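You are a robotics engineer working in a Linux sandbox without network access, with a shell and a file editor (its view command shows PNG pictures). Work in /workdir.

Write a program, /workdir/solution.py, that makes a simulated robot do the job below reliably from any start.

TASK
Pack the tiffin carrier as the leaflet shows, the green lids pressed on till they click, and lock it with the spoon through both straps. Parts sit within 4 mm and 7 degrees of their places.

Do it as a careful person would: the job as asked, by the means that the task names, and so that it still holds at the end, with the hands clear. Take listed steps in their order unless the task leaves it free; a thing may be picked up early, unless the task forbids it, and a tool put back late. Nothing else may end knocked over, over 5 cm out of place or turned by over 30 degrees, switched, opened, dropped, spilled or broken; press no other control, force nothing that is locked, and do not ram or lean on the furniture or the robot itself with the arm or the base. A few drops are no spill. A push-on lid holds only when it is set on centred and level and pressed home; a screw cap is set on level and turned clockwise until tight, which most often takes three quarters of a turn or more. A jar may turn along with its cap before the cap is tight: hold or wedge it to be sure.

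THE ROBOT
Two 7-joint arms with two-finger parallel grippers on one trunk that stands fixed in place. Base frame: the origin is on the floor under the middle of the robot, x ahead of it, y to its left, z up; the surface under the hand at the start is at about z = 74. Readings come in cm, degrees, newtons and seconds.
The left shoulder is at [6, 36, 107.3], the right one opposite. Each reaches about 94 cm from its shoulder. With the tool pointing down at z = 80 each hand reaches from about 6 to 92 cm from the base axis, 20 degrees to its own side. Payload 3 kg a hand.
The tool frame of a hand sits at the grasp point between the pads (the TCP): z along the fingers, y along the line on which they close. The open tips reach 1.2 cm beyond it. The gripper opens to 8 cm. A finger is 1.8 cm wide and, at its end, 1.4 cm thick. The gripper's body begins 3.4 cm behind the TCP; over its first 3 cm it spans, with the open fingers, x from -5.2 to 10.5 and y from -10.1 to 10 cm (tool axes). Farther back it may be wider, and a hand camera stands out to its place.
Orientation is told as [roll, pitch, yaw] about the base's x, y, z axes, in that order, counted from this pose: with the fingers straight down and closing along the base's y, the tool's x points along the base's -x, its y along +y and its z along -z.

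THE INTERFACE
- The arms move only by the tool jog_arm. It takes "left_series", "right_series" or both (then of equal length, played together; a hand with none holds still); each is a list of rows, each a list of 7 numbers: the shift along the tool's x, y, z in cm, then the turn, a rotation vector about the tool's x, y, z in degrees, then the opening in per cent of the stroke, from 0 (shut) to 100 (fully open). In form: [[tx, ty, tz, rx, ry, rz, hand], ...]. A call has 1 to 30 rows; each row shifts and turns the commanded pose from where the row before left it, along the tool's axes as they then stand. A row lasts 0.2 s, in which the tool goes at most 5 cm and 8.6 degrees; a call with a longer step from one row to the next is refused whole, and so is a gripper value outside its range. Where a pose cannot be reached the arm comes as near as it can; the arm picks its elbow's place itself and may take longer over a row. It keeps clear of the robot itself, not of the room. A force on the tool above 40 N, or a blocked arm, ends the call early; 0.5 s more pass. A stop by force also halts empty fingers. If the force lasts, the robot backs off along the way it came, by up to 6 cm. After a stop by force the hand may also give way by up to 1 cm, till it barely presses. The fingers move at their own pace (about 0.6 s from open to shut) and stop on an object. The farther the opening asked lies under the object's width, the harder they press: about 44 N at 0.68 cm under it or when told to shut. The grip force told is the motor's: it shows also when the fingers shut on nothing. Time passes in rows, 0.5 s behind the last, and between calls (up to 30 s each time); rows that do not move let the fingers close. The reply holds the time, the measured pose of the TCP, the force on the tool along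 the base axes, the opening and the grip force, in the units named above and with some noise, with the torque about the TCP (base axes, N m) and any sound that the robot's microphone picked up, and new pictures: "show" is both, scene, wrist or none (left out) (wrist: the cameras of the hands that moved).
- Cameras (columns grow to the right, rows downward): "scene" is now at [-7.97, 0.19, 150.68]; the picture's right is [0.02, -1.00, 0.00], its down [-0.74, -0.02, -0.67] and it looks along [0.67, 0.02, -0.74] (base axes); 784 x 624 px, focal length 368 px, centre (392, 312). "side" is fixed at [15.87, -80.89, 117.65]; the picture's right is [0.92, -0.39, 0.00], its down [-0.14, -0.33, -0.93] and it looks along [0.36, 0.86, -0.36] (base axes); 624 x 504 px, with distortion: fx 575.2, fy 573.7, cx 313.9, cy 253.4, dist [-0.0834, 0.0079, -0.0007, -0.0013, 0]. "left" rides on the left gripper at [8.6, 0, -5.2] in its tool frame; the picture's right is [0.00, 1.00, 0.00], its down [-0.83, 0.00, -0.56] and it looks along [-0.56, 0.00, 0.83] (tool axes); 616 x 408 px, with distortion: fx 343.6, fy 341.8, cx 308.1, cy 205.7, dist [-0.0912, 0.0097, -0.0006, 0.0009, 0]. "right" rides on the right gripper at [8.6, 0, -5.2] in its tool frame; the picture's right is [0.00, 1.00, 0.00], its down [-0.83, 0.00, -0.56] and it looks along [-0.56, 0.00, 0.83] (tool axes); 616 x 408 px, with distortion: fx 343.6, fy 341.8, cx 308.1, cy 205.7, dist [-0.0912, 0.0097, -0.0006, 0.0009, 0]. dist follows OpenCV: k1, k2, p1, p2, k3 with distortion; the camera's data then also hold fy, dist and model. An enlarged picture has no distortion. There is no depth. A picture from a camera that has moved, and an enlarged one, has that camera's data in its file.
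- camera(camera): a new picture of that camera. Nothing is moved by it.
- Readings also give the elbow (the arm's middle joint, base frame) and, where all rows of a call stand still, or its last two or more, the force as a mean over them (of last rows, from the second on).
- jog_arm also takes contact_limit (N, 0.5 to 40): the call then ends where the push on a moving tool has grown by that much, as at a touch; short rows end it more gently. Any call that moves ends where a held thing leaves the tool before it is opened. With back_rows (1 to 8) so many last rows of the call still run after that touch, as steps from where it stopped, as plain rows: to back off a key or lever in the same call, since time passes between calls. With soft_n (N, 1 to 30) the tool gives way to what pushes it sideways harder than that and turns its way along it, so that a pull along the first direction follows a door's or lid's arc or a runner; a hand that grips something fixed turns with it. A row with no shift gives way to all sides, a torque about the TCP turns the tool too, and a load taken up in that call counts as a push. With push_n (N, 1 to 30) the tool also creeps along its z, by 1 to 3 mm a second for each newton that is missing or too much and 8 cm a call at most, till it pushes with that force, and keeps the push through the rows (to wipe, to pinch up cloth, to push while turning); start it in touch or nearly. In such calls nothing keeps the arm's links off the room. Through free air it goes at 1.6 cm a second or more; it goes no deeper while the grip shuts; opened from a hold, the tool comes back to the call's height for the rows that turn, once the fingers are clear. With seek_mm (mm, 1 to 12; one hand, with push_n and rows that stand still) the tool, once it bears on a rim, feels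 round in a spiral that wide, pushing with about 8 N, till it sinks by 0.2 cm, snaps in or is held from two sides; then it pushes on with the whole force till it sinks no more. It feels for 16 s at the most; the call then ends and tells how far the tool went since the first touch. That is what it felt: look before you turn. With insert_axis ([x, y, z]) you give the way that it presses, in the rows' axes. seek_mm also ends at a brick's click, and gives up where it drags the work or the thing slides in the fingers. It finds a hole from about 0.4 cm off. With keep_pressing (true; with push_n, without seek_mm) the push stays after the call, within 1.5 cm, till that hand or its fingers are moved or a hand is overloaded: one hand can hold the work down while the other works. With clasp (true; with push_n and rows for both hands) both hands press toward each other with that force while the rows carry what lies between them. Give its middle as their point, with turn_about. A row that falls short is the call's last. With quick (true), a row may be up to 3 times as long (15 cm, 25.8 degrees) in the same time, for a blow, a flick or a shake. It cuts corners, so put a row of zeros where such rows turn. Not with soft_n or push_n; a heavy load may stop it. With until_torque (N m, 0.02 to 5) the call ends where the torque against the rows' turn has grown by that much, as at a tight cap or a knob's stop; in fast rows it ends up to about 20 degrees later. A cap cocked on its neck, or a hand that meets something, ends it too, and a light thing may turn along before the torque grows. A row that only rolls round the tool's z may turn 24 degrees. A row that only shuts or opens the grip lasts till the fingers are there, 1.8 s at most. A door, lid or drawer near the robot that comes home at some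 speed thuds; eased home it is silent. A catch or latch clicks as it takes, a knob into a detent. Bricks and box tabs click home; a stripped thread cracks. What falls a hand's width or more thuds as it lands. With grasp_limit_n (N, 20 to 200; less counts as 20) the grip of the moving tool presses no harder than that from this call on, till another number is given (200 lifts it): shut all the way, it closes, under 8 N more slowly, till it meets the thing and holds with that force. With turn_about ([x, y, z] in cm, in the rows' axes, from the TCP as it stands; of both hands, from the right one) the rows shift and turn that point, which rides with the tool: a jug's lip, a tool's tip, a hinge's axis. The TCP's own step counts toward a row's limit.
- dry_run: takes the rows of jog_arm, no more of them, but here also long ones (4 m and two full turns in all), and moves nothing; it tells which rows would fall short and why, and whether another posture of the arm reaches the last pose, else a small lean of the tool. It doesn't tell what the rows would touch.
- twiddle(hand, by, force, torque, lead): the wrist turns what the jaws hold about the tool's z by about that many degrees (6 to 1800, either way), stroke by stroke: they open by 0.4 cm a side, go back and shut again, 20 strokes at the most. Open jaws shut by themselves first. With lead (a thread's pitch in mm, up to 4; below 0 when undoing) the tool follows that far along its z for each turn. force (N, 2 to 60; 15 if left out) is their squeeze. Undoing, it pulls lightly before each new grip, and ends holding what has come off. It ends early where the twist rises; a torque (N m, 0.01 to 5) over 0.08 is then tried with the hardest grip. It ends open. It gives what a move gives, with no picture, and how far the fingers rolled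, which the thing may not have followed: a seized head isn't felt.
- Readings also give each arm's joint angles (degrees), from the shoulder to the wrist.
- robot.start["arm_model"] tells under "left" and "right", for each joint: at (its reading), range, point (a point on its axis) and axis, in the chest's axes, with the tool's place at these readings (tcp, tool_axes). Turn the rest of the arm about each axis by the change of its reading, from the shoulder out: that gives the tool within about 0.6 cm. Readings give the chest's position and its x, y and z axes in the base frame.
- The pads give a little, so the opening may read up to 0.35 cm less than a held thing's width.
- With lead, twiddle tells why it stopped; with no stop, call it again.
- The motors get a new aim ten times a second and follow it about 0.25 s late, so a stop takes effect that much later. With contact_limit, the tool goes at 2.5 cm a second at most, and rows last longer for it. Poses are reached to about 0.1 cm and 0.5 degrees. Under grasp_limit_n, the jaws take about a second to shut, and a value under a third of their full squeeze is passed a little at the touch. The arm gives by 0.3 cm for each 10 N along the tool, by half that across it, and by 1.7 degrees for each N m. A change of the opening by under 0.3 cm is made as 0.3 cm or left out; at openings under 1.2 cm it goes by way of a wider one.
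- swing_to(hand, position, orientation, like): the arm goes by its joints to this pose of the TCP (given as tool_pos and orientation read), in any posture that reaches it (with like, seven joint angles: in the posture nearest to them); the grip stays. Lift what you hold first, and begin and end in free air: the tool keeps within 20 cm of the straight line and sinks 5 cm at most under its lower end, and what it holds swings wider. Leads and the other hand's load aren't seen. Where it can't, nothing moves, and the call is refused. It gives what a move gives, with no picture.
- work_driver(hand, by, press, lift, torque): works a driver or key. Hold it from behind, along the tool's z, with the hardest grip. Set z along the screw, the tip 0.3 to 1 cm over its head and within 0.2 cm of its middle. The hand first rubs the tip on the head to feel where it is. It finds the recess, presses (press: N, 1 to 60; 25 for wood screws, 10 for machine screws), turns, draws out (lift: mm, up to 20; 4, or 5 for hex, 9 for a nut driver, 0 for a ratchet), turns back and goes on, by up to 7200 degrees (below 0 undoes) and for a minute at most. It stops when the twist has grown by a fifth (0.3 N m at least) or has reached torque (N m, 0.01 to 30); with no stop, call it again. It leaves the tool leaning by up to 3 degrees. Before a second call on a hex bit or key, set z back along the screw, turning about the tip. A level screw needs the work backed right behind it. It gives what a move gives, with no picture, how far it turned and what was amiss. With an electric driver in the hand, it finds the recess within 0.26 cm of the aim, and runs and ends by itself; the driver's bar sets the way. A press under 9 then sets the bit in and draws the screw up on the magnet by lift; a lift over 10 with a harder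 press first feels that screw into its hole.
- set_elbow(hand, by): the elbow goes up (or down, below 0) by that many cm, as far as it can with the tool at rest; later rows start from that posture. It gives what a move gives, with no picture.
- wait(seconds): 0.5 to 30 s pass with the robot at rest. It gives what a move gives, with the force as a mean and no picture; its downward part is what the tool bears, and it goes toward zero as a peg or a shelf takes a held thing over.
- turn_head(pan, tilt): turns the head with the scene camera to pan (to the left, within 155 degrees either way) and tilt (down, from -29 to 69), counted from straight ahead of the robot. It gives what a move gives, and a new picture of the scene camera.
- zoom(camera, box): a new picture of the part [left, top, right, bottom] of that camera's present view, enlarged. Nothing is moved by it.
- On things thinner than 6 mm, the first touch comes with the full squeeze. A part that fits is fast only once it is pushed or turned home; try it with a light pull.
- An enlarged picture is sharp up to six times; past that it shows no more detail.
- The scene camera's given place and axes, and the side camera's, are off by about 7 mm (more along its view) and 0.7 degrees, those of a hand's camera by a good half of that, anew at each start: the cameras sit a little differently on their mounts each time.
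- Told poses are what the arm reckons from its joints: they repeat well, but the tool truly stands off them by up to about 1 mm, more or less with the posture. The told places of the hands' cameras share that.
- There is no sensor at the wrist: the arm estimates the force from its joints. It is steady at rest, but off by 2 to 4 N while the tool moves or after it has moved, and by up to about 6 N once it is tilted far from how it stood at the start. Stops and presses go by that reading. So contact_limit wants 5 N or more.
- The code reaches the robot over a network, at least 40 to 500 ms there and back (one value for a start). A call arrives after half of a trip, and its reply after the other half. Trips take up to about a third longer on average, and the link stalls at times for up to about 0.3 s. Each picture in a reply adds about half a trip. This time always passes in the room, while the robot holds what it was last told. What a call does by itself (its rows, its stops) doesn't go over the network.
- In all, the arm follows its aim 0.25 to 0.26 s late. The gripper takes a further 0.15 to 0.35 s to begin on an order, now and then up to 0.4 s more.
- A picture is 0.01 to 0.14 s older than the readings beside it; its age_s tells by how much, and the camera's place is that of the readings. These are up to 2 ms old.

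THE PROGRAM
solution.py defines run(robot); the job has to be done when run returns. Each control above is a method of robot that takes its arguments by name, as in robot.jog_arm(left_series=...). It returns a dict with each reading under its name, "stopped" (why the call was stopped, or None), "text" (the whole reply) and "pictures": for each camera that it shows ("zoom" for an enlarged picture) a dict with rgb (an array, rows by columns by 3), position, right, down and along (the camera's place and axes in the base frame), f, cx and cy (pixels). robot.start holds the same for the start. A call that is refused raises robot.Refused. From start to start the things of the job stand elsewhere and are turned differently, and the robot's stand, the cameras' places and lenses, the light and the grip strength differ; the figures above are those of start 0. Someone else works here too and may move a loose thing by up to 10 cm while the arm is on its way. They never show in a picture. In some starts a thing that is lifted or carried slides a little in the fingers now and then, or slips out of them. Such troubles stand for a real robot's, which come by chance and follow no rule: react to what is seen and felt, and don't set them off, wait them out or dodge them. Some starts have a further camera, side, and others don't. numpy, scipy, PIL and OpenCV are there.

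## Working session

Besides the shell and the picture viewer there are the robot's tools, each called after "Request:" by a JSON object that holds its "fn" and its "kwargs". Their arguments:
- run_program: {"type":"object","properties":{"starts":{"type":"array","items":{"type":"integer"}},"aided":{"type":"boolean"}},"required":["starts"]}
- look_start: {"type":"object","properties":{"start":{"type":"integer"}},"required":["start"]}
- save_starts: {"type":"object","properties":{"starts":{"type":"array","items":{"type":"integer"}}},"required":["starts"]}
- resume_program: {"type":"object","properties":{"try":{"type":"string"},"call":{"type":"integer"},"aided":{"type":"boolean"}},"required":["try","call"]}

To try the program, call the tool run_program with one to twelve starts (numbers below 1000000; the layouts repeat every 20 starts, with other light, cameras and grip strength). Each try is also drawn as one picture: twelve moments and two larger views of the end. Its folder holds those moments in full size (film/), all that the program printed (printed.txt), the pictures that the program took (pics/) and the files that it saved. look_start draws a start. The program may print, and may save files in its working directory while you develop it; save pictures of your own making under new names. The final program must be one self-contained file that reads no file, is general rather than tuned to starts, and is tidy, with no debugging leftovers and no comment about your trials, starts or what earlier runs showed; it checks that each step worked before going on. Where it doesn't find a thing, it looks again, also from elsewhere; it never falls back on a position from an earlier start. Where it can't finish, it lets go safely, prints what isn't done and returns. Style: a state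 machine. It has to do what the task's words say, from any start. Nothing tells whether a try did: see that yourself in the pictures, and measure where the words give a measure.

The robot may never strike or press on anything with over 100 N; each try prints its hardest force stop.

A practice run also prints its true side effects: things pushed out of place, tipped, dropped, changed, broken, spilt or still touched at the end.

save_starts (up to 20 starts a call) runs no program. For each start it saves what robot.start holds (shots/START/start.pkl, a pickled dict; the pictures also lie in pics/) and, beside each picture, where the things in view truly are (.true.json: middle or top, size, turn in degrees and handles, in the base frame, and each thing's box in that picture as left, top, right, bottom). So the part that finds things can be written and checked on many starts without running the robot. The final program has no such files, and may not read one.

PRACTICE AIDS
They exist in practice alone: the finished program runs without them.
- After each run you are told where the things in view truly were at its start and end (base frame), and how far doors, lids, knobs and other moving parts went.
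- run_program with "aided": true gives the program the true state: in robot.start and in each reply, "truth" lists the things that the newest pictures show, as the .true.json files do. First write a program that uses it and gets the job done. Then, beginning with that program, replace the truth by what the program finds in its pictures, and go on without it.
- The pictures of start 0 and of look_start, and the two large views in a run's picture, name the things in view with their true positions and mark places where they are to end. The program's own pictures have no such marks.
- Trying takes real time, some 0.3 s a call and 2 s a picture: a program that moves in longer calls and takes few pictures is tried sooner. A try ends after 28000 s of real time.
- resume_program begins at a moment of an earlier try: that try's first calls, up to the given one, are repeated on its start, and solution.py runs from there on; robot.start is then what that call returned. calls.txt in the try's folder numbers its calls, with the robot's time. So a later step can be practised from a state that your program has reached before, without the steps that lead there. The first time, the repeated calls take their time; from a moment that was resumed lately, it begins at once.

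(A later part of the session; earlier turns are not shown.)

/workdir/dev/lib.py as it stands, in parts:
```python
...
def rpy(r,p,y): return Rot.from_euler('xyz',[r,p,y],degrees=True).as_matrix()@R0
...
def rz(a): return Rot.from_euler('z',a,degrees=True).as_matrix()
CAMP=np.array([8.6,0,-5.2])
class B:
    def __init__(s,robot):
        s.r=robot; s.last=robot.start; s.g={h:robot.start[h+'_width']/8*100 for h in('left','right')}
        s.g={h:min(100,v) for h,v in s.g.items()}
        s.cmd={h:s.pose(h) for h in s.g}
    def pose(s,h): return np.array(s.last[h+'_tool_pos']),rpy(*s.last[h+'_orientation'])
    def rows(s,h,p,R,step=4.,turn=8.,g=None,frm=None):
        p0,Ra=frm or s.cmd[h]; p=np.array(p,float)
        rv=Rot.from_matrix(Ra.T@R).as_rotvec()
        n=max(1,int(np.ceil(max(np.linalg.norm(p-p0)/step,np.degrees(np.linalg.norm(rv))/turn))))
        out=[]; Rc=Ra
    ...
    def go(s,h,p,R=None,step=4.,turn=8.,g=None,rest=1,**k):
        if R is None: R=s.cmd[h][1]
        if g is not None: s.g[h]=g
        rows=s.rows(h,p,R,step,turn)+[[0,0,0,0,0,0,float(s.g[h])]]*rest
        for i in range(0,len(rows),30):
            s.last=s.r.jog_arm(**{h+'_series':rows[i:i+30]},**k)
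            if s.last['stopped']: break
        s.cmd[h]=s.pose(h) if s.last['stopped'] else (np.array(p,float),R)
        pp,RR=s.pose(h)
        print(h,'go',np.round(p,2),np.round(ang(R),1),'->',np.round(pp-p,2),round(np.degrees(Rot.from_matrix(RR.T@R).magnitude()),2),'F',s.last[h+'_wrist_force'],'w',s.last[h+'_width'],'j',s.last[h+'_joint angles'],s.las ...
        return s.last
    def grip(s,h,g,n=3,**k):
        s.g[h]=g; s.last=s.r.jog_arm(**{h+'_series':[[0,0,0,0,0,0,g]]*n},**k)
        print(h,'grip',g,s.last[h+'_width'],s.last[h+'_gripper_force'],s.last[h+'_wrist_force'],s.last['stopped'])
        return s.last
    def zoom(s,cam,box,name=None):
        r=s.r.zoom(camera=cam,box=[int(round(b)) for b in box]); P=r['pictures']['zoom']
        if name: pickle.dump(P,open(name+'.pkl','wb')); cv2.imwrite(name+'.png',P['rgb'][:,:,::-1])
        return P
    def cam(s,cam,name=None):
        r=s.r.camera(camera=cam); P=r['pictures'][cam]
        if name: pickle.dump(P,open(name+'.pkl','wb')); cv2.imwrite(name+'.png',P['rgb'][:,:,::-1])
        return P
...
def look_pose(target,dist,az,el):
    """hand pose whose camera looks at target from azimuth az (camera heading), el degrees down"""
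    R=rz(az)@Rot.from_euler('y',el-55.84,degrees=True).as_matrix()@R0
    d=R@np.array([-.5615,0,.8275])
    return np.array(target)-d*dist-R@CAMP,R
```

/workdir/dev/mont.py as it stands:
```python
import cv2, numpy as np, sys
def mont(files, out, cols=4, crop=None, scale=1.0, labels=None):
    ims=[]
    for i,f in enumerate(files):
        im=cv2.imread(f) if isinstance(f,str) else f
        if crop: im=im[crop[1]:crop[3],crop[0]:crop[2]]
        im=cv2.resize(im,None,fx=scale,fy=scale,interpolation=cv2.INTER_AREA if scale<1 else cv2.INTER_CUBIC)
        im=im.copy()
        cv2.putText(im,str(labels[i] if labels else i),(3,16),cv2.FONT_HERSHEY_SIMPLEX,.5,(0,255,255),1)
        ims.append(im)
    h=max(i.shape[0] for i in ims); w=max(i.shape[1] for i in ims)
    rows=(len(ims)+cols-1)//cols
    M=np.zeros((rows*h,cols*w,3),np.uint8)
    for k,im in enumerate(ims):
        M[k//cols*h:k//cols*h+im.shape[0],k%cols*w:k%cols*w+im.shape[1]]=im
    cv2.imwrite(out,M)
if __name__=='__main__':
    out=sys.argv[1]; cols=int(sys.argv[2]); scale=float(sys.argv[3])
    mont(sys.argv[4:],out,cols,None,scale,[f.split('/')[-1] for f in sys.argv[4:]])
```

Request:
{"fn": "run_program", "kwargs": {"starts": [0]}}

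```text
start 0: the program ran to its end; ended at 73 s after 37 calls; force stops 0; side effects: none; picture: runs/004_start0/film.png
truly, at the start (base frame, cm): tiffin carrier frame middle [61.7, 0.0, 83.3], turned 105.0 degrees; rice tin middle [46.0, 21.1, 77.0], turned -93.0 degrees; small inner plate middle [64.0, -34.5, 75.2], turned -90.0 degrees; empty tiffin tin middle [46.8, 37.5, 77.0], turned -93.0 degrees; empty tiffin tin middle [63.9, 20.8, 77.0], turned -77.0 degrees; tiffin lid middle [62.9, 39.1, 75.6], turned -175.0 degrees; tiffin handle middle [65.8, -18.9, 77.3], turned -90.0 degrees; long locking spoon middle [43.3, -25.8, 75.7], turned -90.0 degrees; chutney pot middle [50.3, -14.7, 75.7], turned -90.0 degrees; small white idli middle [51.8, -29.7, 75.5], turned -90.0 degrees; chutney pot middle [50.3, -22.2, 75.7], turned -90.0 degrees; small white idli middle [51.8, -37.2, 75.5], turned -90.0 degrees; green pot lid middle [58.1, -14.7, 74.9], turned -90.0 degrees; green pot lid middle [73.5, -23.9, 74.5], turned -95.0 degrees; lunch tray middle [54.8, -25.7, 74.9], turned -90.0 degrees; tin tray middle [54.2, 28.9, 74.7], turned -93.0 degrees
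truly, at the end (base frame, cm): tiffin carrier frame middle [61.7, 0.0, 83.3], turned 105.0 degrees; rice tin middle [46.0, 21.1, 77.0], turned -93.0 degrees; small inner plate middle [64.0, -34.5, 75.2], turned -90.0 degrees; empty tiffin tin middle [46.8, 37.5, 77.0], turned -93.0 degrees; empty tiffin tin middle [63.9, 20.8, 77.0], turned -77.0 degrees; tiffin lid middle [62.9, 39.1, 75.6], turned -175.0 degrees; tiffin handle middle [65.8, -18.9, 77.3], turned -90.0 degrees; long locking spoon middle [43.3, -25.8, 75.7], turned -90.0 degrees; chutney pot middle [50.3, -14.7, 75.7], turned -90.0 degrees; small white idli middle [51.8, -29.7, 75.5], turned -90.0 degrees; chutney pot middle [50.3, -22.2, 75.7], turned -90.0 degrees; small white idli middle [51.8, -37.2, 75.5], turned -90.0 degrees; green pot lid middle [58.1, -14.7, 74.9], turned -90.0 degrees; green pot lid middle [73.5, -23.9, 74.5], turned -95.0 degrees; lunch tray middle [54.8, -25.7, 74.9], turned -90.0 degrees; tiffin leaflet middle [86.8, 6.7, 87.3], turned -94.0 degrees
 0. ] -> [-0.06 -0.01  0.03] 0.1 F [0.6, 0.1, 0.5] w 7.99 j [-0.8, 15.7, -0.8, 119.7, -0.7, 78.9, -1.4] 
left go [40.46 37.5  91.09] [ 0.  -5.8  0. ] -> [-0.04 -0.06  0.04] 0.3 F [0.7, 1.5, -0.2] w 7.99 j [-1.4, -19.7, -1.3, 169.4, -0.8, 24.6, -2.1] 
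left go [50.2  21.1  91.87] [ 0.  34.2  0. ] -> [-0.05  0.03 -0.04] 0.26 F [-0.1, 0.3, -1.1] w 7.99 j [7.5, 17.7, 8.0, 117.3, 6.7, 78.6, 12.6] 
left go [34.59 21.1  90.11] [  0.  -20.8   0. ] -> [0.01 0.04 0.05] 0.35 F [0.9, -0.2, 0.4] w 7.99 j [-16.2, -38.8, 73.8, 173.7, 72.8, 20.5, -12.1] 
left go [54.05 44.21 89.56] [  0.  -15.8 -30. ] -> [-0.02  0.07 -0.04] 0.06 F [-0.2, -1.0, -0.7] w 7.99 j [-58.3, 6.9, 47.8, 147.2, 18.5, 17.0, -58.5] 
left go [ 50  40 106] [0. 0. 0.] -> [-0.09  0.02  0.  ] 0.1 F [0.8, -0.8, -0.3] w 7.99 j [-58.3, -27.5, 49.3, 138.5, 23.3, 62.2, -23.8] 
right go [ 68.86 -18.9   89.19] [ 0.  29.2  0. ] -> [-0.02 -0.05  0.03] 0.21 F [-0.5, -1.0, 0.7] w 7.99 j [5.0, 49.5, 12.3, 68.6, -1.6, 90.8, 15.9] 
right go [ 57.11 -18.9   89.77] [  0.  -15.8   0. ] -> [ 0.01 -0.02 -0.02] 0.24 F [0.0, 0.6, 0.0] w 7.99 j [10.8, 10.9, 6.4, 138.9, -20.8, 16.3, 36.3] 
right go [ 65.8  -27.59  89.77] [  0.  -15.8  90. ] -> [-0.02 -0.02 -0.01] 0.11 F [0.5, -0.7, 0.1] w 7.99 j [-33.4, 28.5, 39.9, 116.6, -3.2, 40.1, -84.7] 
right go [ 54.23 -34.5   86.97] [  0.  -20.8   0. ] -> [ 0.06 -0.04 -0.02] 0.3 F [-1.4, -0.7, -1.2] w 7.99 j [7.5, 9.1, -4.7, 153.1, 4.2, -2.9, -1.5] 
right go [ 47.5  -25.8   90.57] [ 0.  34.2  0. ] -> [ 0.03 -0.06 -0.02] 0.24 F [0.1, -0.8, 0.3] w 7.99 j [16.8, 13.6, -5.9, 125.4, 7.6, 75.1, 6.4] 
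right go [ 31.54 -25.8   91.04] [  0.  -15.8   0. ] -> [ 2.89 -0.11 -0.02] 9.04 F [0.5, 0.6, 1.0] w 7.99 j [56.5, -37.7, -50.2, 173.5, -52.9, 37.9, 55.5] 
right go [ 54.   -25.71  89.19] [  0.  -17.8  90. ] -> [ 2.32 -0.05 -3.52] 8.96 F [-1.8, 2.2, 0.8] w 7.99 j [113.6, -57.2, -107.2, 127.0, -47.5, 52.3, -52.0] 
right go [ 50 -25 105] [ 0.  0. 60.] -> [ 4.81 -0.05 -3.1 ] 9.0 F [0.0, -0.7, -0.3] w 7.99 j [106.6, -34.2, -86.3, 123.1, -32.3, 72.2, -22.8] 
right go [ 65.64 -14.79  97.87] [  0.  -40.8 105. ] -> [ 3.46 -0.08 -5.43] 9.05 F [0.2, 0.4, 0.2] w 7.99 j [135.9, -76.3, -102.6, 89.9, -30.9, 68.5, -72.7] 
right go [ 55 -22 105] [ 0.  0. 60.] -> [ 4.72 -0.06 -3.82] 8.9 F [-0.1, -0.2, -0.3] w 7.99 j [124.1, -35.9, -99.8, 112.1, -32.9, 73.5, -22.3] 
right go [ 63.73   0.54 100.14] [ 0.  29.2 15. ] -> [ 0.69 -9.15 -2.75] 19.48 F [1.7, 0.1, 0.4] w 7.99 j [163.8, -71.2, -98.6, 66.6, -54.6, 111.7, 17.4]
```

```bash
cd /workdir/runs/004_start0; python3 ../../dev/mont.py ../../view/a.png 3 1 tin_top.png tin_obl.png rice_top.png rice_obl.png lid_obl.png plate_obl.png handle_top.png handle_obl.png handle_end.png; python3 ../../dev/mont.py ../../view/b.png 3 1 spoon_top.png spoon_obl.png pot_obl.png frame_side.png g0.png g1.png
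```

```text
(no output)
```

View /workdir/view/a.png

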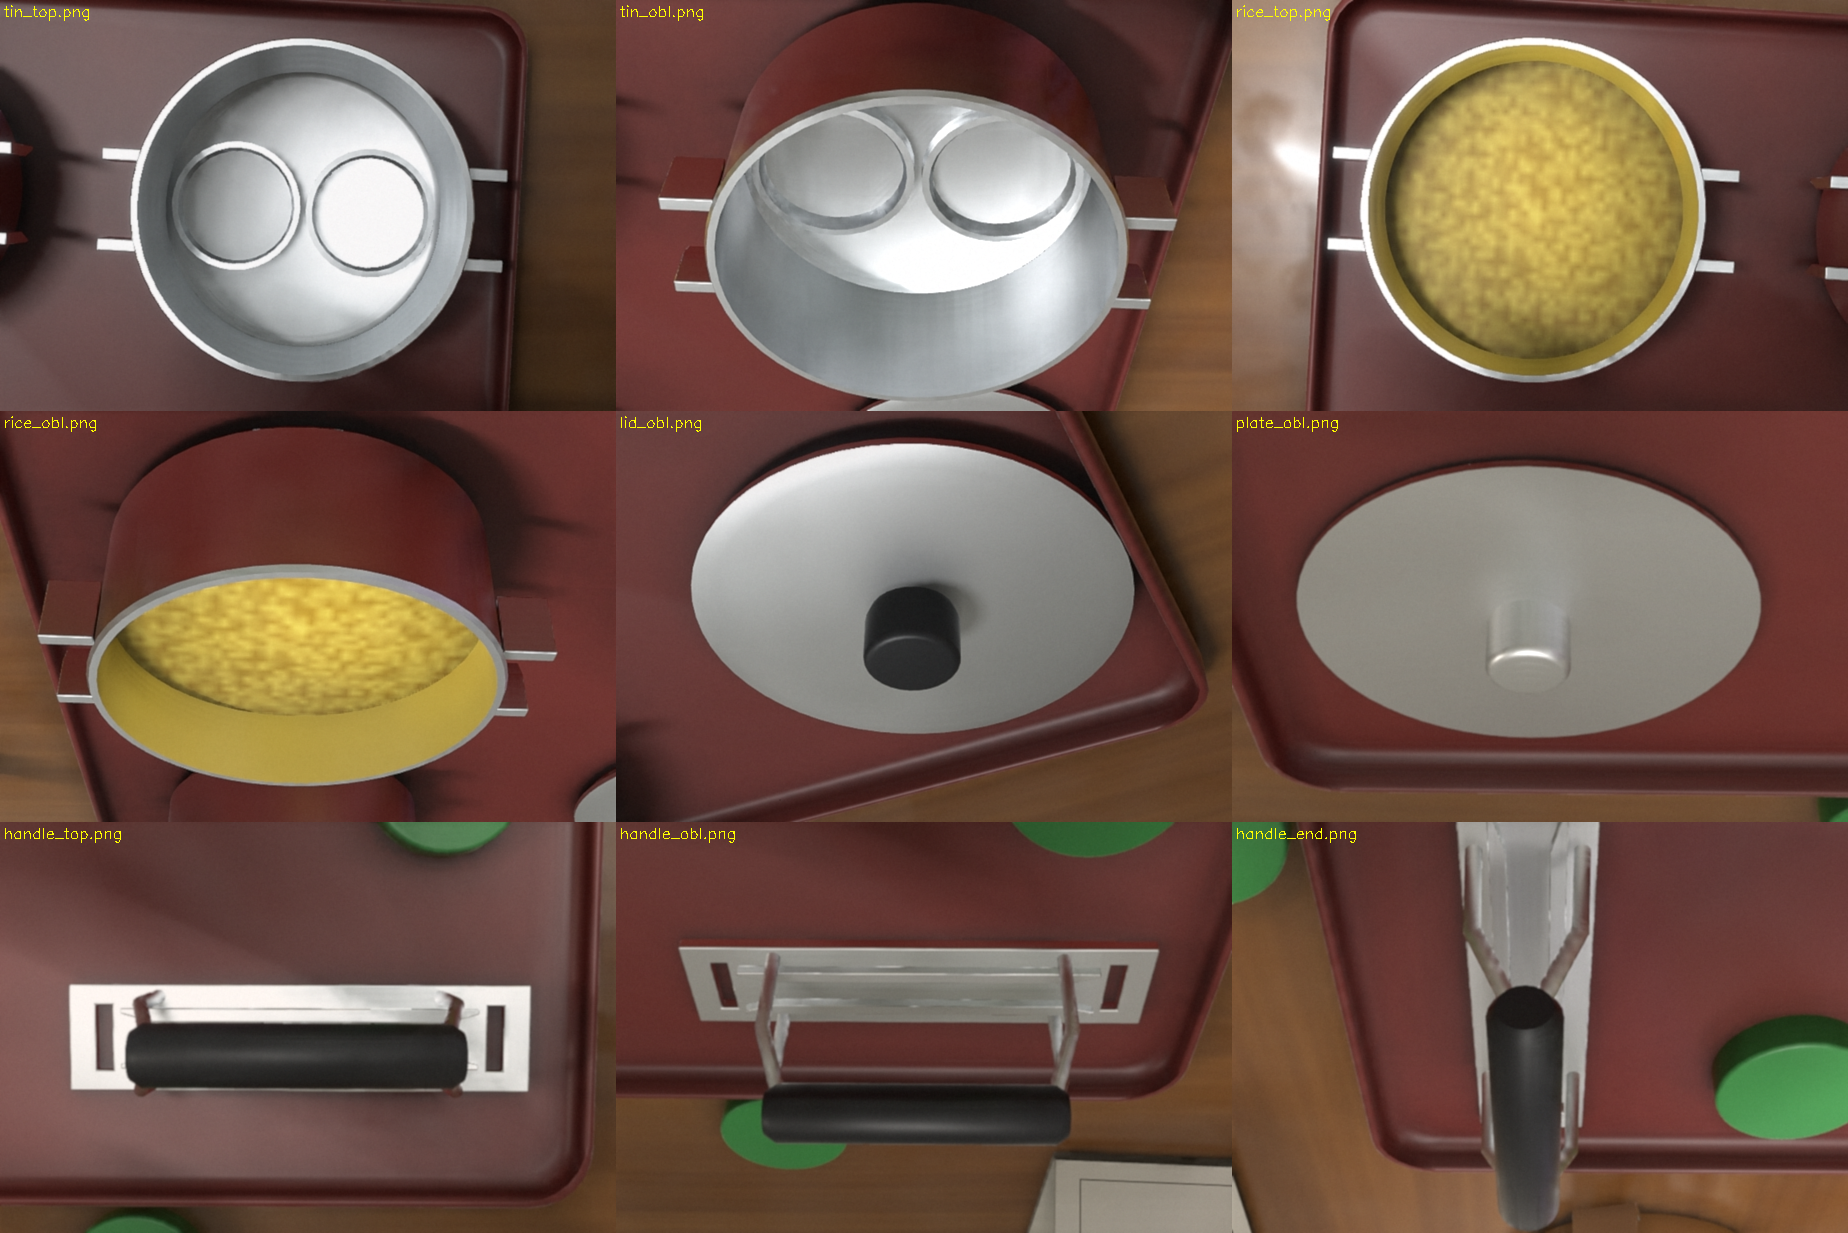

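View /workdir/view/b.png

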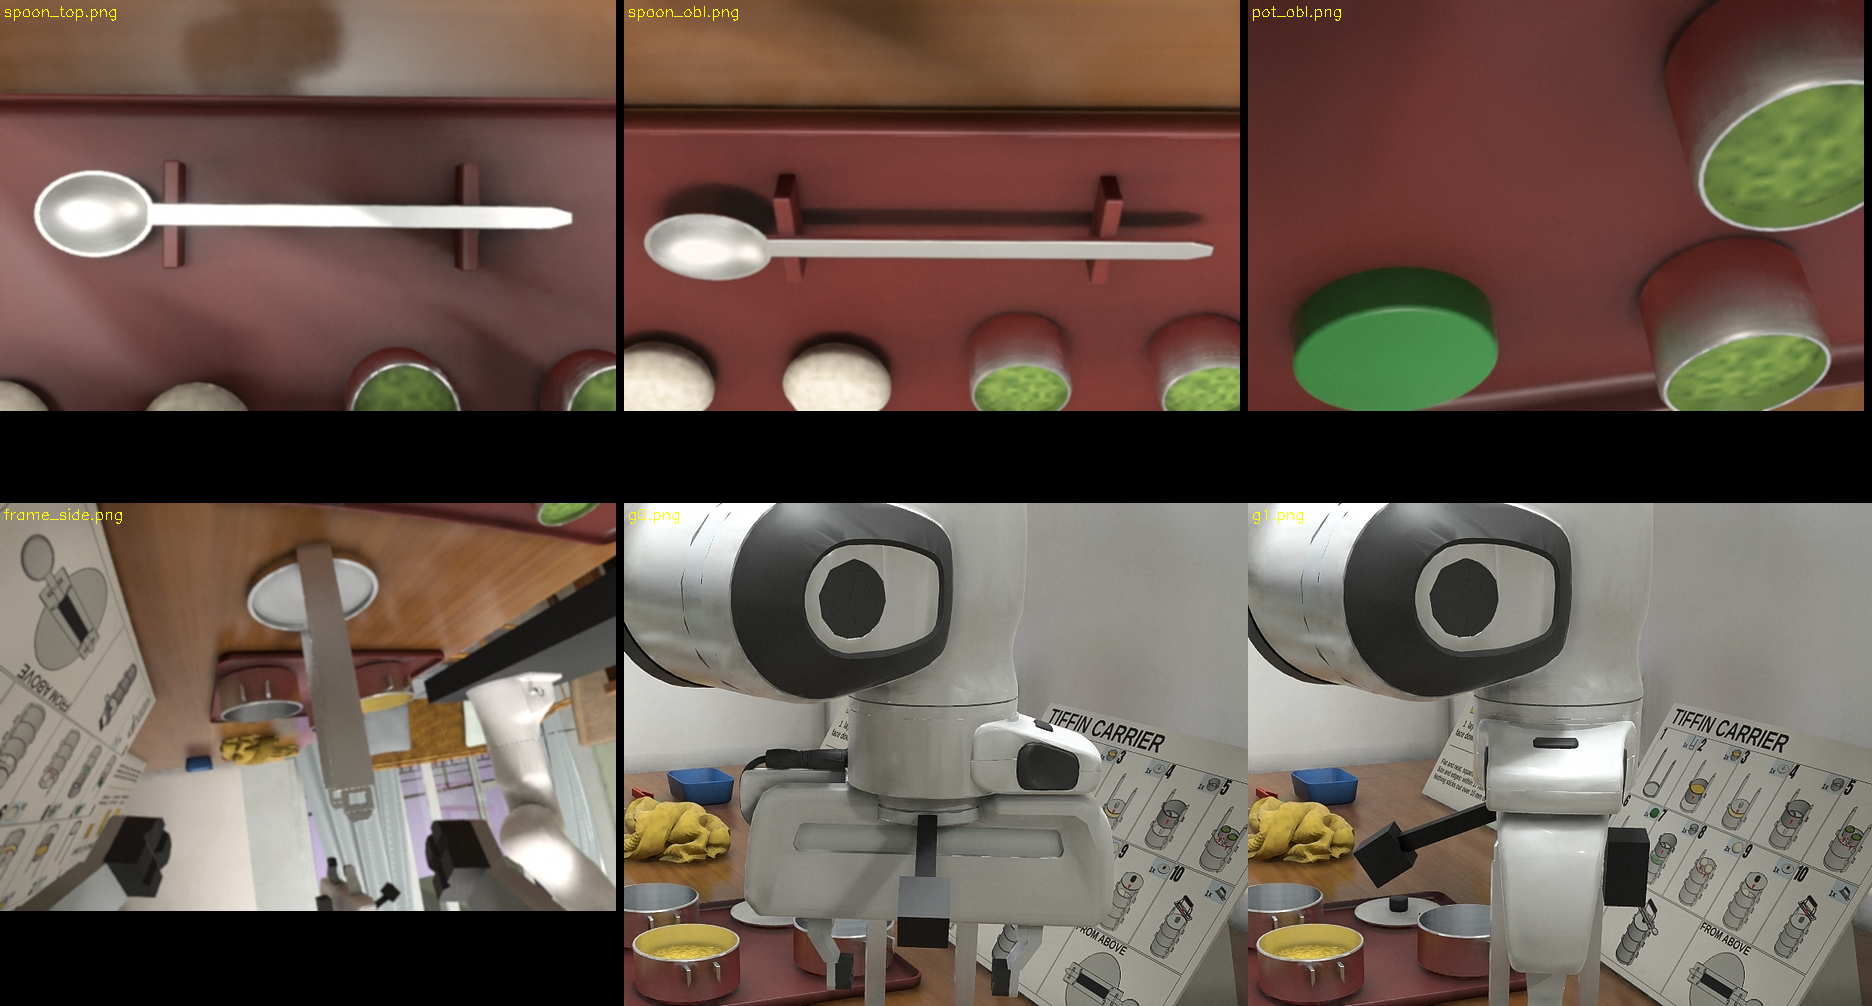

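```bash
cd /workdir; cat >> dev/lib.py <<'E'
def ray(P,uv):
    uv=np.asarray(uv,float)
    x=(uv[...,0]-P['cx'])/P['f']; y=(uv[...,1]-P['cy'])/P.get('fy',P['f'])
    if 'dist' in P:
        k1,k2,p1,p2,_=P['dist']; x0,y0=x,y
        for _ in range(8):
            r2=x*x+y*y; d=1+k1*r2+k2*r2*r2
            x,y=(x0-2*p1*x*y-p2*(r2+2*x*x))/d,(y0-p1*(r2+2*y*y)-2*p2*x*y)/d
    return x[...,None]*np.array(P['right'])+y[...,None]*np.array(P['down'])+np.array(P['along'])
def onz(P,uv,z):
    d=ray(P,uv); o=np.array(P['position']); return o+d*((z-o[2])/d[...,2])[...,None]
def load(n): return pickle.load(open(n+'.pkl','rb'))
E
python3 - <<'E'
import sys; sys.path.insert(0,'dev')
from lib import *
np.set_printoptions(precision=2,suppress=True)
d='runs/004_start0/'
P=load(d+'tin_top'); print({k:v for k,v in P.items() if k!='rgb'})
print(onz(P,[[131,209],[474,209],[302,39],[302,381],[138,209],[467,209]],79.6))
print('ears',onz(P,[[103,149],[103,159],[97,239],[97,249],[507,171],[507,180],[502,262],[502,271]],79.1))
print('floor',onz(P,[[302,72],[302,346],[167,209],[438,209]],74.6))
print('seat',onz(P,[[172,205],[301,205],[236,141],[236,269],[179,205],[294,205],[306,213],[433,213]],74.9))
P=load(d+'handle_top'); print({k:v for k,v in P.items() if k!='rgb'})
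print(onz(P,np.array([[70,985],[530,987],[71,1089],[528,1091],[95,1003],[113,1003],[97,1070],[486,1005],[504,1005],[503,1071]])-[0,822],74.65))
print(onz(P,np.array([[126,1055],[468,1055],[300,1023],[300,1087]])-[0,822],79.4))
P=load(d+'spoon_top')
print(onz(P,[[34,213],[152,213],[93,170],[93,257],[300,205],[300,226],[572,212],[572,223],[550,207]],76))
E
```

```text
{'position': array([ 46.71,  37.52, 101.18]), 'right': array([ 0.,  1., -0.]), 'down': array([ 1., -0., -0.]), 'along': array([-0., -0., -1.]), 'f': 683.3, 'cx': 308.5, 'cy': 206.4, 'age_s': 0.022}
[[46.77 31.89 79.6 ]
 [46.8  42.72 79.6 ]
 [41.41 37.31 79.6 ]
 [52.21 37.28 79.6 ]
 [46.77 32.11 79.6 ]
 [46.79 42.5  79.6 ]]
ears [[44.83 30.86 79.1 ]
 [45.15 30.86 79.1 ]
 [47.73 30.66 79.1 ]
 [48.06 30.66 79.1 ]
 [45.57 43.91 79.1 ]
 [45.86 43.91 79.1 ]
 [48.51 43.74 79.1 ]
 [48.8  43.74 79.1 ]]
floor [[41.47 37.25 74.6 ]
 [52.13 37.22 74.6 ]
 [46.78 31.98 74.6 ]
 [46.81 42.53 74.6 ]]
seat [[46.63 32.24 74.9 ]
 [46.64 37.2  74.9 ]
 [44.17 34.71 74.9 ]
 [49.1  34.7  74.9 ]
 [46.63 32.51 74.9 ]
 [46.64 36.93 74.9 ]
 [46.95 37.39 74.9 ]
 [46.96 42.28 74.9 ]]
{'position': array([ 63.81, -19.06,  97.92]), 'right': array([0., 1., 0.]), 'down': array([ 1.  , -0.  ,  0.09]), 'along': array([ 0.09,  0.  , -1.  ]), 'f': 779.5, 'cx': 308.5, 'cy': 206.7, 'age_s': 0.024}
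[[ 64.53 -26.07  74.65]
 [ 64.65 -12.36  74.65]
 [ 67.66 -26.14  74.65]
 [ 67.79 -12.35  74.65]
 [ 65.07 -25.35  74.65]
 [ 65.07 -24.81  74.65]
 [ 67.08 -25.34  74.65]
 [ 65.18 -13.66  74.65]
 [ 65.18 -13.12  74.65]
 [ 67.17 -13.12  74.65]]
[[ 66.06 -23.36  79.4 ]
 [ 66.1  -15.18  79.4 ]
 [ 65.31 -19.2   79.4 ]
 [ 66.85 -19.2   79.4 ]]
[[ 43.55 -35.85  76.  ]
 [ 43.54 -31.59  76.  ]
 [ 41.99 -33.72  76.  ]
 [ 45.13 -33.72  76.  ]
 [ 43.25 -26.24  76.  ]
 [ 44.01 -26.24  76.  ]
 [ 43.49 -16.42  76.  ]
 [ 43.88 -16.42  76.  ]
 [ 43.31 -17.21  76.  ]]
```

```bash
cd /workdir; python3 - <<'E'
import re
s=open('dev/lib.py').read()
s=s.replace("""        pp,RR=s.pose(h)
        print(h,'go'""","""        pp,RR=s.pose(h)
        if np.linalg.norm(pp-p)>.6: s.cmd[h]=(pp,RR)
        if s.v or s.last['stopped'] or np.linalg.norm(pp-p)>.2: print(h,'go'""").replace("class B:\n","class B:\n    v=False\n")
s+='''
def shot(b,h,name,t,dist,az,el,half):
    p,R=look_pose(t,dist,az,el)
    b.go(h,p,R,rest=4)
    w=343.6*half/dist
    b.zoom(h,[308-w,205-w*.6623,308+w,205+w*.6623],name)
def truth(b,name=None):
    r=b.r.camera(camera='scene')
    T=[t for t in r['truth'] if name is None or name in t['name']]
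    return T
def show(b,*names):
    for t in truth(b):
        if any(n in t['name'] for n in names): print('   T',t['name'],t['centre'],'yaw',t['yaw'],'tilt',t['tilt'],t['foot_top_z'],t['size'])
'''
open('dev/lib.py','w').write(s)
E
cat > solution.py <<'E'
import sys,os,time
sys.path.insert(0,'/workdir/dev')
from lib import *
def run(robot):
    t0=time.time()
    b=B(robot)
    b.go('left',[50,40,108],rpy(0,0,0))
    F=np.array([61.7,0,74.]); u=rz(105)[:,0]; v=rz(105)[:,1]
    b.go('right',[58,-22,103],rpy(0,0,105))
    tip=F-5.85*u+[0,0,17.8]
    shot(b,'right','strap',tip,19,105,20,3.0)
    b.go('right',[58,-14,103],rpy(0,0,105))
    shot(b,'right','strap2',tip,17,105,60,3.0)
    b.go('right',[60,-10,104],rpy(0,0,15))
    shot(b,'right','strap3',tip,19,15,25,3.0)
    b.go('right',[60,-5,104],rpy(0,0,15))
    shot(b,'right','frame_top',F+[0,0,2],33,15,85,12)
    b.cam('right','frame_top_full')
    print('t',time.time()-t0)
    # probes on the strap top
    top=F-5.85*u+[0,0,18.7]
    R=rpy(0,0,15)
    for name,x,y,h in [('tip',0,0,-1.2),('body',0,7.5,3.4),('rear',-4.3,0,4.4),('stalk',5.5,0,7.8),('cam',9.4,0,4.8)]:
        b.g['right']=0
        p=top-R@np.array([x,y,-h])
        b.go('right',[p[0],p[1],96],R,rest=3)
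        b.go('right',p+[0,0,1.2],R,rest=3)
        r=b.go('right',p-[0,0,1.5],R,step=.15,contact_limit=5)
        print(name,'h at touch',92.7-r['right_tool_pos'][2],r['right_wrist_force'],r['stopped'])
        b.go('right',[p[0],p[1],96],R)
    show(b,'frame')
    print('t',time.time()-t0)
E
```

```text
(no output)
```

Request:
{"fn": "run_program", "kwargs": {"starts": [0], "aided": true}}

```text
start 0: the program ran to its end; ended at 74 s after 35 calls; force stops 0; side effects: none; picture: runs/005_start0/film.png
truly, at the start (base frame, cm): tiffin carrier frame middle [61.7, 0.0, 83.3], turned 105.0 degrees; rice tin middle [46.0, 21.1, 77.0], turned -93.0 degrees; small inner plate middle [64.0, -34.5, 75.2], turned -90.0 degrees; empty tiffin tin middle [46.8, 37.5, 77.0], turned -93.0 degrees; empty tiffin tin middle [63.9, 20.8, 77.0], turned -77.0 degrees; tiffin lid middle [62.9, 39.1, 75.6], turned -175.0 degrees; tiffin handle middle [65.8, -18.9, 77.3], turned -90.0 degrees; long locking spoon middle [43.3, -25.8, 75.7], turned -90.0 degrees; chutney pot middle [50.3, -14.7, 75.7], turned -90.0 degrees; small white idli middle [51.8, -29.7, 75.5], turned -90.0 degrees; chutney pot middle [50.3, -22.2, 75.7], turned -90.0 degrees; small white idli middle [51.8, -37.2, 75.5], turned -90.0 degrees; green pot lid middle [58.1, -14.7, 74.9], turned -90.0 degrees; green pot lid middle [73.5, -23.9, 74.5], turned -95.0 degrees; lunch tray middle [54.8, -25.7, 74.9], turned -90.0 degrees; tin tray middle [54.2, 28.9, 74.7], turned -93.0 degrees
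truly, at the end (base frame, cm): tiffin carrier frame middle [61.7, 0.0, 83.3], turned 105.0 degrees; rice tin middle [46.0, 21.1, 77.0], turned -93.0 degrees; small inner plate middle [64.0, -34.5, 75.2], turned -90.0 degrees; empty tiffin tin middle [46.8, 37.5, 77.0], turned -93.0 degrees; empty tiffin tin middle [63.9, 20.8, 77.0], turned -77.0 degrees; tiffin lid middle [62.9, 39.1, 75.6], turned -175.0 degrees; tiffin handle middle [65.8, -18.9, 77.3], turned -90.0 degrees; long locking spoon middle [43.3, -25.8, 75.7], turned -90.0 degrees; chutney pot middle [50.3, -14.7, 75.7], turned -90.0 degrees; small white idli middle [51.8, -29.7, 75.5], turned -90.0 degrees; chutney pot middle [50.3, -22.2, 75.7], turned -90.0 degrees; small white idli middle [51.8, -37.2, 75.5], turned -90.0 degrees; green pot lid middle [58.1, -14.7, 74.9], turned -90.0 degrees; green pot lid middle [73.5, -23.9, 74.5], turned -95.0 degrees; tiffin leaflet middle [86.8, 6.7, 87.3], turned -94.0 degrees; lunch tray middle [54.8, -25.7, 74.9], turned -90.0 degrees
 much as was asked; the commanded pose now lies on the row's line, as far along as the tool got
tip h at touch -1.269999999999996 [-0.4, -1.1, 3.1] stopped in row 11 (right hand): the force on the tool changed by as much as was asked; the commanded pose now lies on the row's line, as far along as the tool got
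right go [ 65.16 -12.9   87.8 ] [ 0.  0. 15.] -> [ 0.05 -0.02  1.5 ] 0.22 F [-0.9, -0.1, 2.5] w 0.0 j [22.8, 27.4, -1.6, 108.1, 1.1, 44.3, 5.7] stopped in row 12 (right hand): the force on the tool changed by as much as was asked; the commanded pose now lies on the row's line, as far along as the tool got
body h at touch 3.4000000000000057 [-0.9, -0.1, 2.5] stopped in row 12 (right hand): the force on the tool changed by as much as was asked; the commanded pose now lies on the row's line, as far along as the tool got
right go [59.06 -6.76 86.8 ] [ 0.  0. 15.] -> [-0.02  0.03  1.43] 0.33 F [-1.2, 0.0, 2.5] w 0.0 j [28.0, 24.2, 1.0, 115.3, -1.0, 40.2, 14.7] stopped in row 12 (right hand): the force on the tool changed by as much as was asked; the commanded pose now lies on the row's line, as far along as the tool got
rear h at touch 4.469999999999999 [-1.2, 0.0, 2.5] stopped in row 12 (right hand): the force on the tool changed by as much as was asked; the commanded pose now lies on the row's line, as far along as the tool got
right go [68.53 -4.23 83.4 ] [ 0.  0. 15.] -> [-0.05  0.04  1.65] 0.57 F [-0.8, -1.8, 1.9] w 0.0 j [26.0, 42.1, 1.2, 89.6, -1.0, 48.6, 12.1] stopped in row 11 (right hand): the force on the tool changed by as much as was asked; the commanded pose now lies on the row's line, as far along as the tool got
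stalk h at touch 7.650000000000006 [-0.8, -1.8, 1.9] stopped in row 11 (right hand): the force on the tool changed by as much as was asked; the commanded pose now lies on the row's line, as far along as the tool got
right go [72.29 -3.22 86.4 ] [ 0.  0. 15.] -> [-0.05 -0.04  1.37] 0.32 F [0.4, 0.5, 1.6] w 0.0 j [25.3, 46.8, 1.4, 76.8, -1.2, 56.7, 11.9] stopped in row 12 (right hand): the force on the tool changed by as much as was asked; the commanded pose now lies on the row's line, as far along as the tool got
cam h at touch 4.930000000000007 [0.4, 0.5, 1.6] stopped in row 12 (right hand): the force on the tool changed by as much as was asked; the commanded pose now lies on the row's line, as far along as the tool got
   T tiffin carrier frame [61.7, 0.0, 83.3] yaw 105.0 tilt 0 [74.0, 92.7] [12.0, 11.1, 18.7]
t 35.120733976364136
```

```bash
cd /workdir/runs/005_start0; grep -E "^t |touch" printed.txt | cut -c1-80; python3 ../../dev/mont.py ../../view/a.png 3 1 strap.png strap2.png strap3.png frame_top.png frame_top_full.png
```

```text
t 13.197001934051514
tip h at touch -1.269999999999996 [-0.4, -1.1, 3.1] stopped in row 11 (right han
body h at touch 3.4000000000000057 [-0.9, -0.1, 2.5] stopped in row 12 (right ha
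rear h at touch 4.469999999999999 [-1.2, 0.0, 2.5] stopped in row 12 (right hand
stalk h at touch 7.650000000000006 [-0.8, -1.8, 1.9] stopped in row 11 (right ha
cam h at touch 4.930000000000007 [0.4, 0.5, 1.6] stopped in row 12 (right hand):
t 35.120733976364136
```

View /workdir/view/a.png

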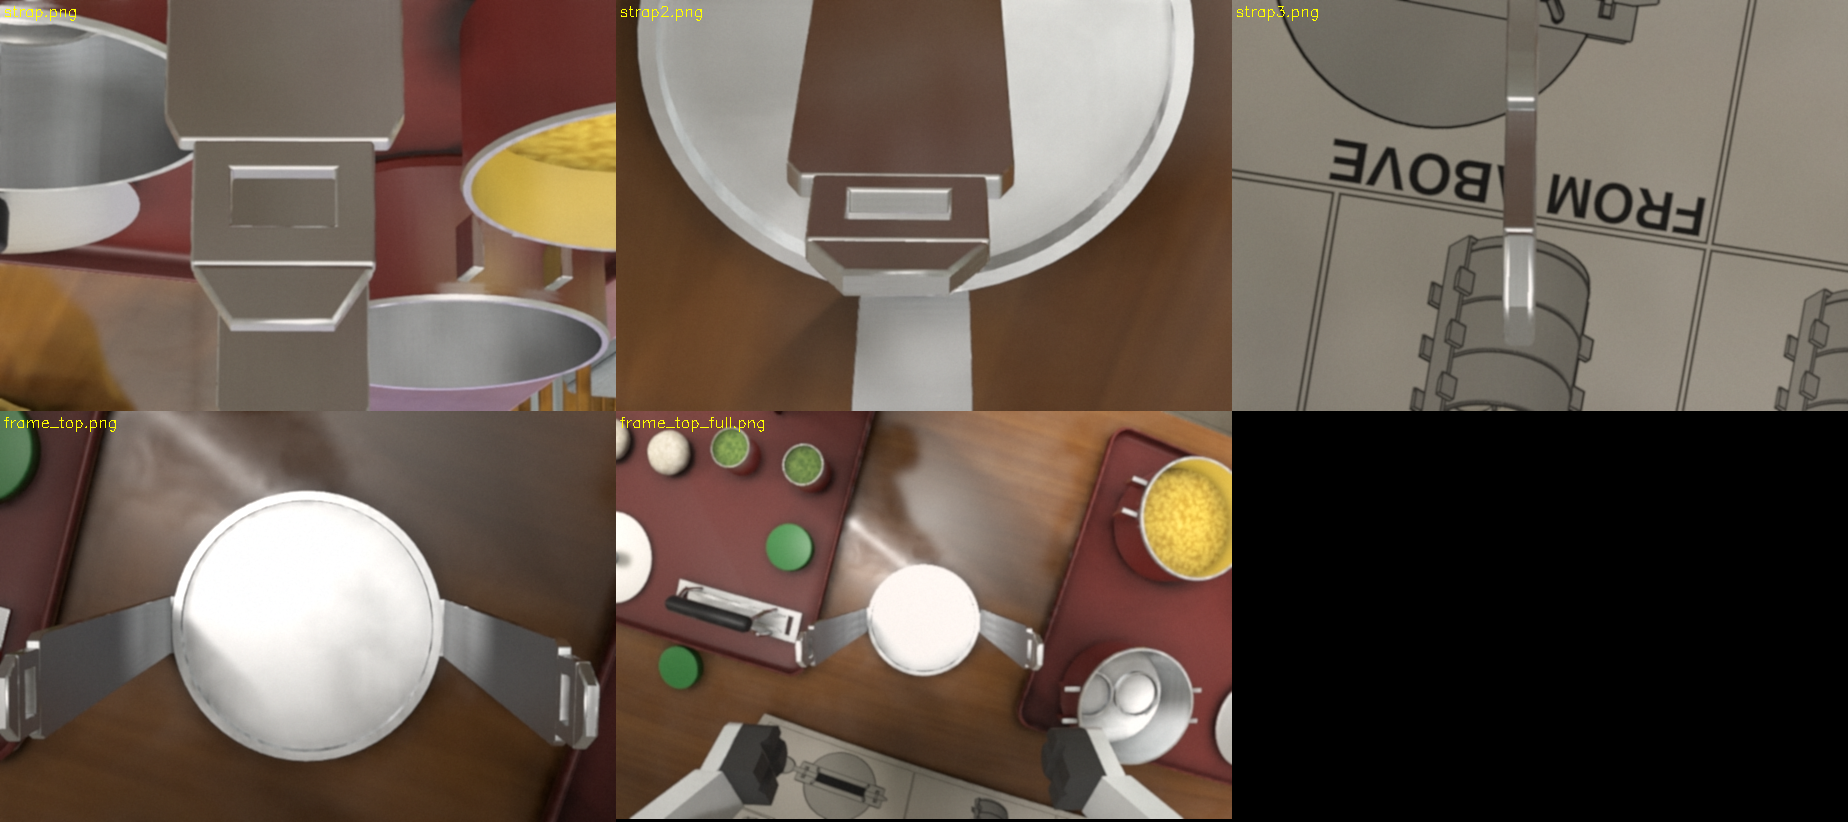

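```bash
cd /workdir; python3 - <<'E'
import sys; sys.path.insert(0,'dev')
from lib import *
np.set_printoptions(precision=2,suppress=True)
d='runs/005_start0/'
F=np.array([61.7,0,74.]); A=rz(105)
def onplane(P,uv,ax,val):
    o=A.T@(np.array(P['position'])-F); r=ray(P,uv)@A
    return o+r*((val-o[ax])/r[:,ax])[:,None]
P=load(d+'strap')
print(onplane(P,[[165,115],[404,115],[181,138],[388,138],[193,142],[375,142],[192,263],[375,263],[230,166],[339,166],[231,226],[338,226],[231,321],[335,321]],0,-6.0))
P=load(d+'strap2')
print(onplane(P,np.array([[787,163],[1014,163],[812,175],[985,175],[846,188],[951,188],[846,219],[806,240],[989,240],[843,276]])-[616,0],0,-6.0))
P=load(d+'strap3')
print(onplane(P,np.array([[1507,50],[1537,50],[1507,98],[1504,230],[1535,230],[1509,310],[1528,310]])-[1232,0],1,0.85))
P=load(d+'frame_top')
print(onplane(P,np.array([[307,491],[307,761],[307,500],[307,751],[183,625],[433,625],[171,598],[171,655],[443,600],[443,657]])-[0,411],2,0.9))
E
```

```text
[[-6.   -1.42 16.77]
 [-6.    0.95 16.78]
 [-6.   -1.25 17.01]
 [-6.    0.79 17.02]
 [-6.   -1.13 17.06]
 [-6.    0.66 17.07]
 [-6.   -1.12 18.31]
 [-6.    0.64 18.32]
 [-6.   -0.77 17.31]
 [-6.    0.3  17.32]
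 [-6.   -0.75 17.94]
 [-6.    0.29 17.94]
 [-6.   -0.74 18.9 ]
 [-6.    0.25 18.91]]
[[-6.   -1.38 17.01]
 [-6.    0.94 17.02]
 [-6.   -1.11 17.26]
 [-6.    0.64 17.27]
 [-6.   -0.75 17.53]
 [-6.    0.29 17.54]
 [-6.   -0.73 18.14]
 [-6.   -1.09 18.53]
 [-6.    0.64 18.54]
 [-6.   -0.72 19.17]]
[[-6.27  0.85 16.41]
 [-5.98  0.85 16.41]
 [-6.26  0.85 16.94]
 [-6.28  0.85 18.33]
 [-5.99  0.85 18.33]
 [-6.22  0.85 19.13]
 [-6.05  0.85 19.13]]
[[-0.14  5.17  0.9 ]
 [-0.18 -5.97  0.9 ]
 [-0.14  4.81  0.9 ]
 [-0.17 -5.54  0.9 ]
 [-5.25 -0.27  0.9 ]
 [ 5.01 -0.29  0.9 ]
 [-5.73  0.84  0.9 ]
 [-5.77 -1.51  0.9 ]
 [ 5.41  0.73  0.9 ]
 [ 5.43 -1.62  0.9 ]]
```

```bash
cd /workdir; cat > solution.py <<'E'
import sys,os,time
sys.path.insert(0,'/workdir/dev')
from lib import *
def T(b,name,near):
    return min([t for t in truth(b) if name in t['name']],key=lambda t:np.linalg.norm(np.array(t['centre'][:2])-near[:2]))
def tin(b,name,near,zb,tag):
    t=T(b,name,near); c=np.array(t['centre']); yaw=(t['yaw']+180)%180-180
    R=rpy(0,0,yaw); s=-1 if R[0,1]>0 else 1
    p=c+s*5.4*R[:,1]; p[2]=79.6-1.5+1.2
    b.go('left',p+[0,0,10],R,g=35,rest=3)
    b.go('left',p,R,rest=3)
    b.grip('left',0)
    b.go('left',p+[0,0,22],R,rest=3); show(b,name)
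    b.cam('left',tag+'_held')
    t=T(b,name,c); off=R.T@(np.array(t['centre'])-b.pose('left')[0]); print('in hand',off,t['yaw']-yaw)
    f=T(b,'frame',np.array([60,0])); R2=rpy(0,0,f['yaw']-180)
    q=np.array([*f['centre'][:2],92.7+1+2.6])-R2@off
    b.go('left',q,R2,rest=3)
    b.cam('left',tag+'_over')
    b.zoom('side',[300,120,480,320],tag+'_side')
    q[2]=zb+5.2-.3-.5
    r=b.go('left',q,R2,step=.5,contact_limit=6); show(b,name,'frame')
    b.grip('left',20); show(b,name,'frame')
    b.go('left',b.cmd['left'][0]+[0,0,18],R2)
    b.go('left',[50,30,103],rpy(0,0,-90))
def run(robot):
    b=B(robot)
    R=rpy(0,0,-90)
    c=np.array([63.9,20.8,0])
    b.go('left',[63.9,20.8,85],R,g=0,rest=3)
    for d in [1.0,1.8,2.2,2.6,3.0,3.4,4.0]:
        z=79.6-d+1.2
        b.go('left',[c[0],c[1],z],R)
        x=c[0]-5.3+(1.45+max(0,min(d,3.4)-1.8)*.72)-.45
        b.go('left',[x,c[1],z],R,step=.3,rest=3)
        xx=b.pose('left')[0][0]
        t=T(b,'empty',c); c=np.array(t['centre'])
        print('depth',d,'reach',round(xx-(c[0]-5.3),2),c,t['tilt'])
        b.go('left',[c[0],c[1],z],R)
    b.go('left',[c[0],c[1],90],R)
    tin(b,'rice',np.array([46,21]),74.3,'t1')
    tin(b,'empty',np.array([46,37]),79.0,'t2')
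    tin(b,'empty',np.array([62,21]),83.7,'t3')
    b.zoom('side',[300,140,480,320],'stack')
E
```

```text
(no output)
```

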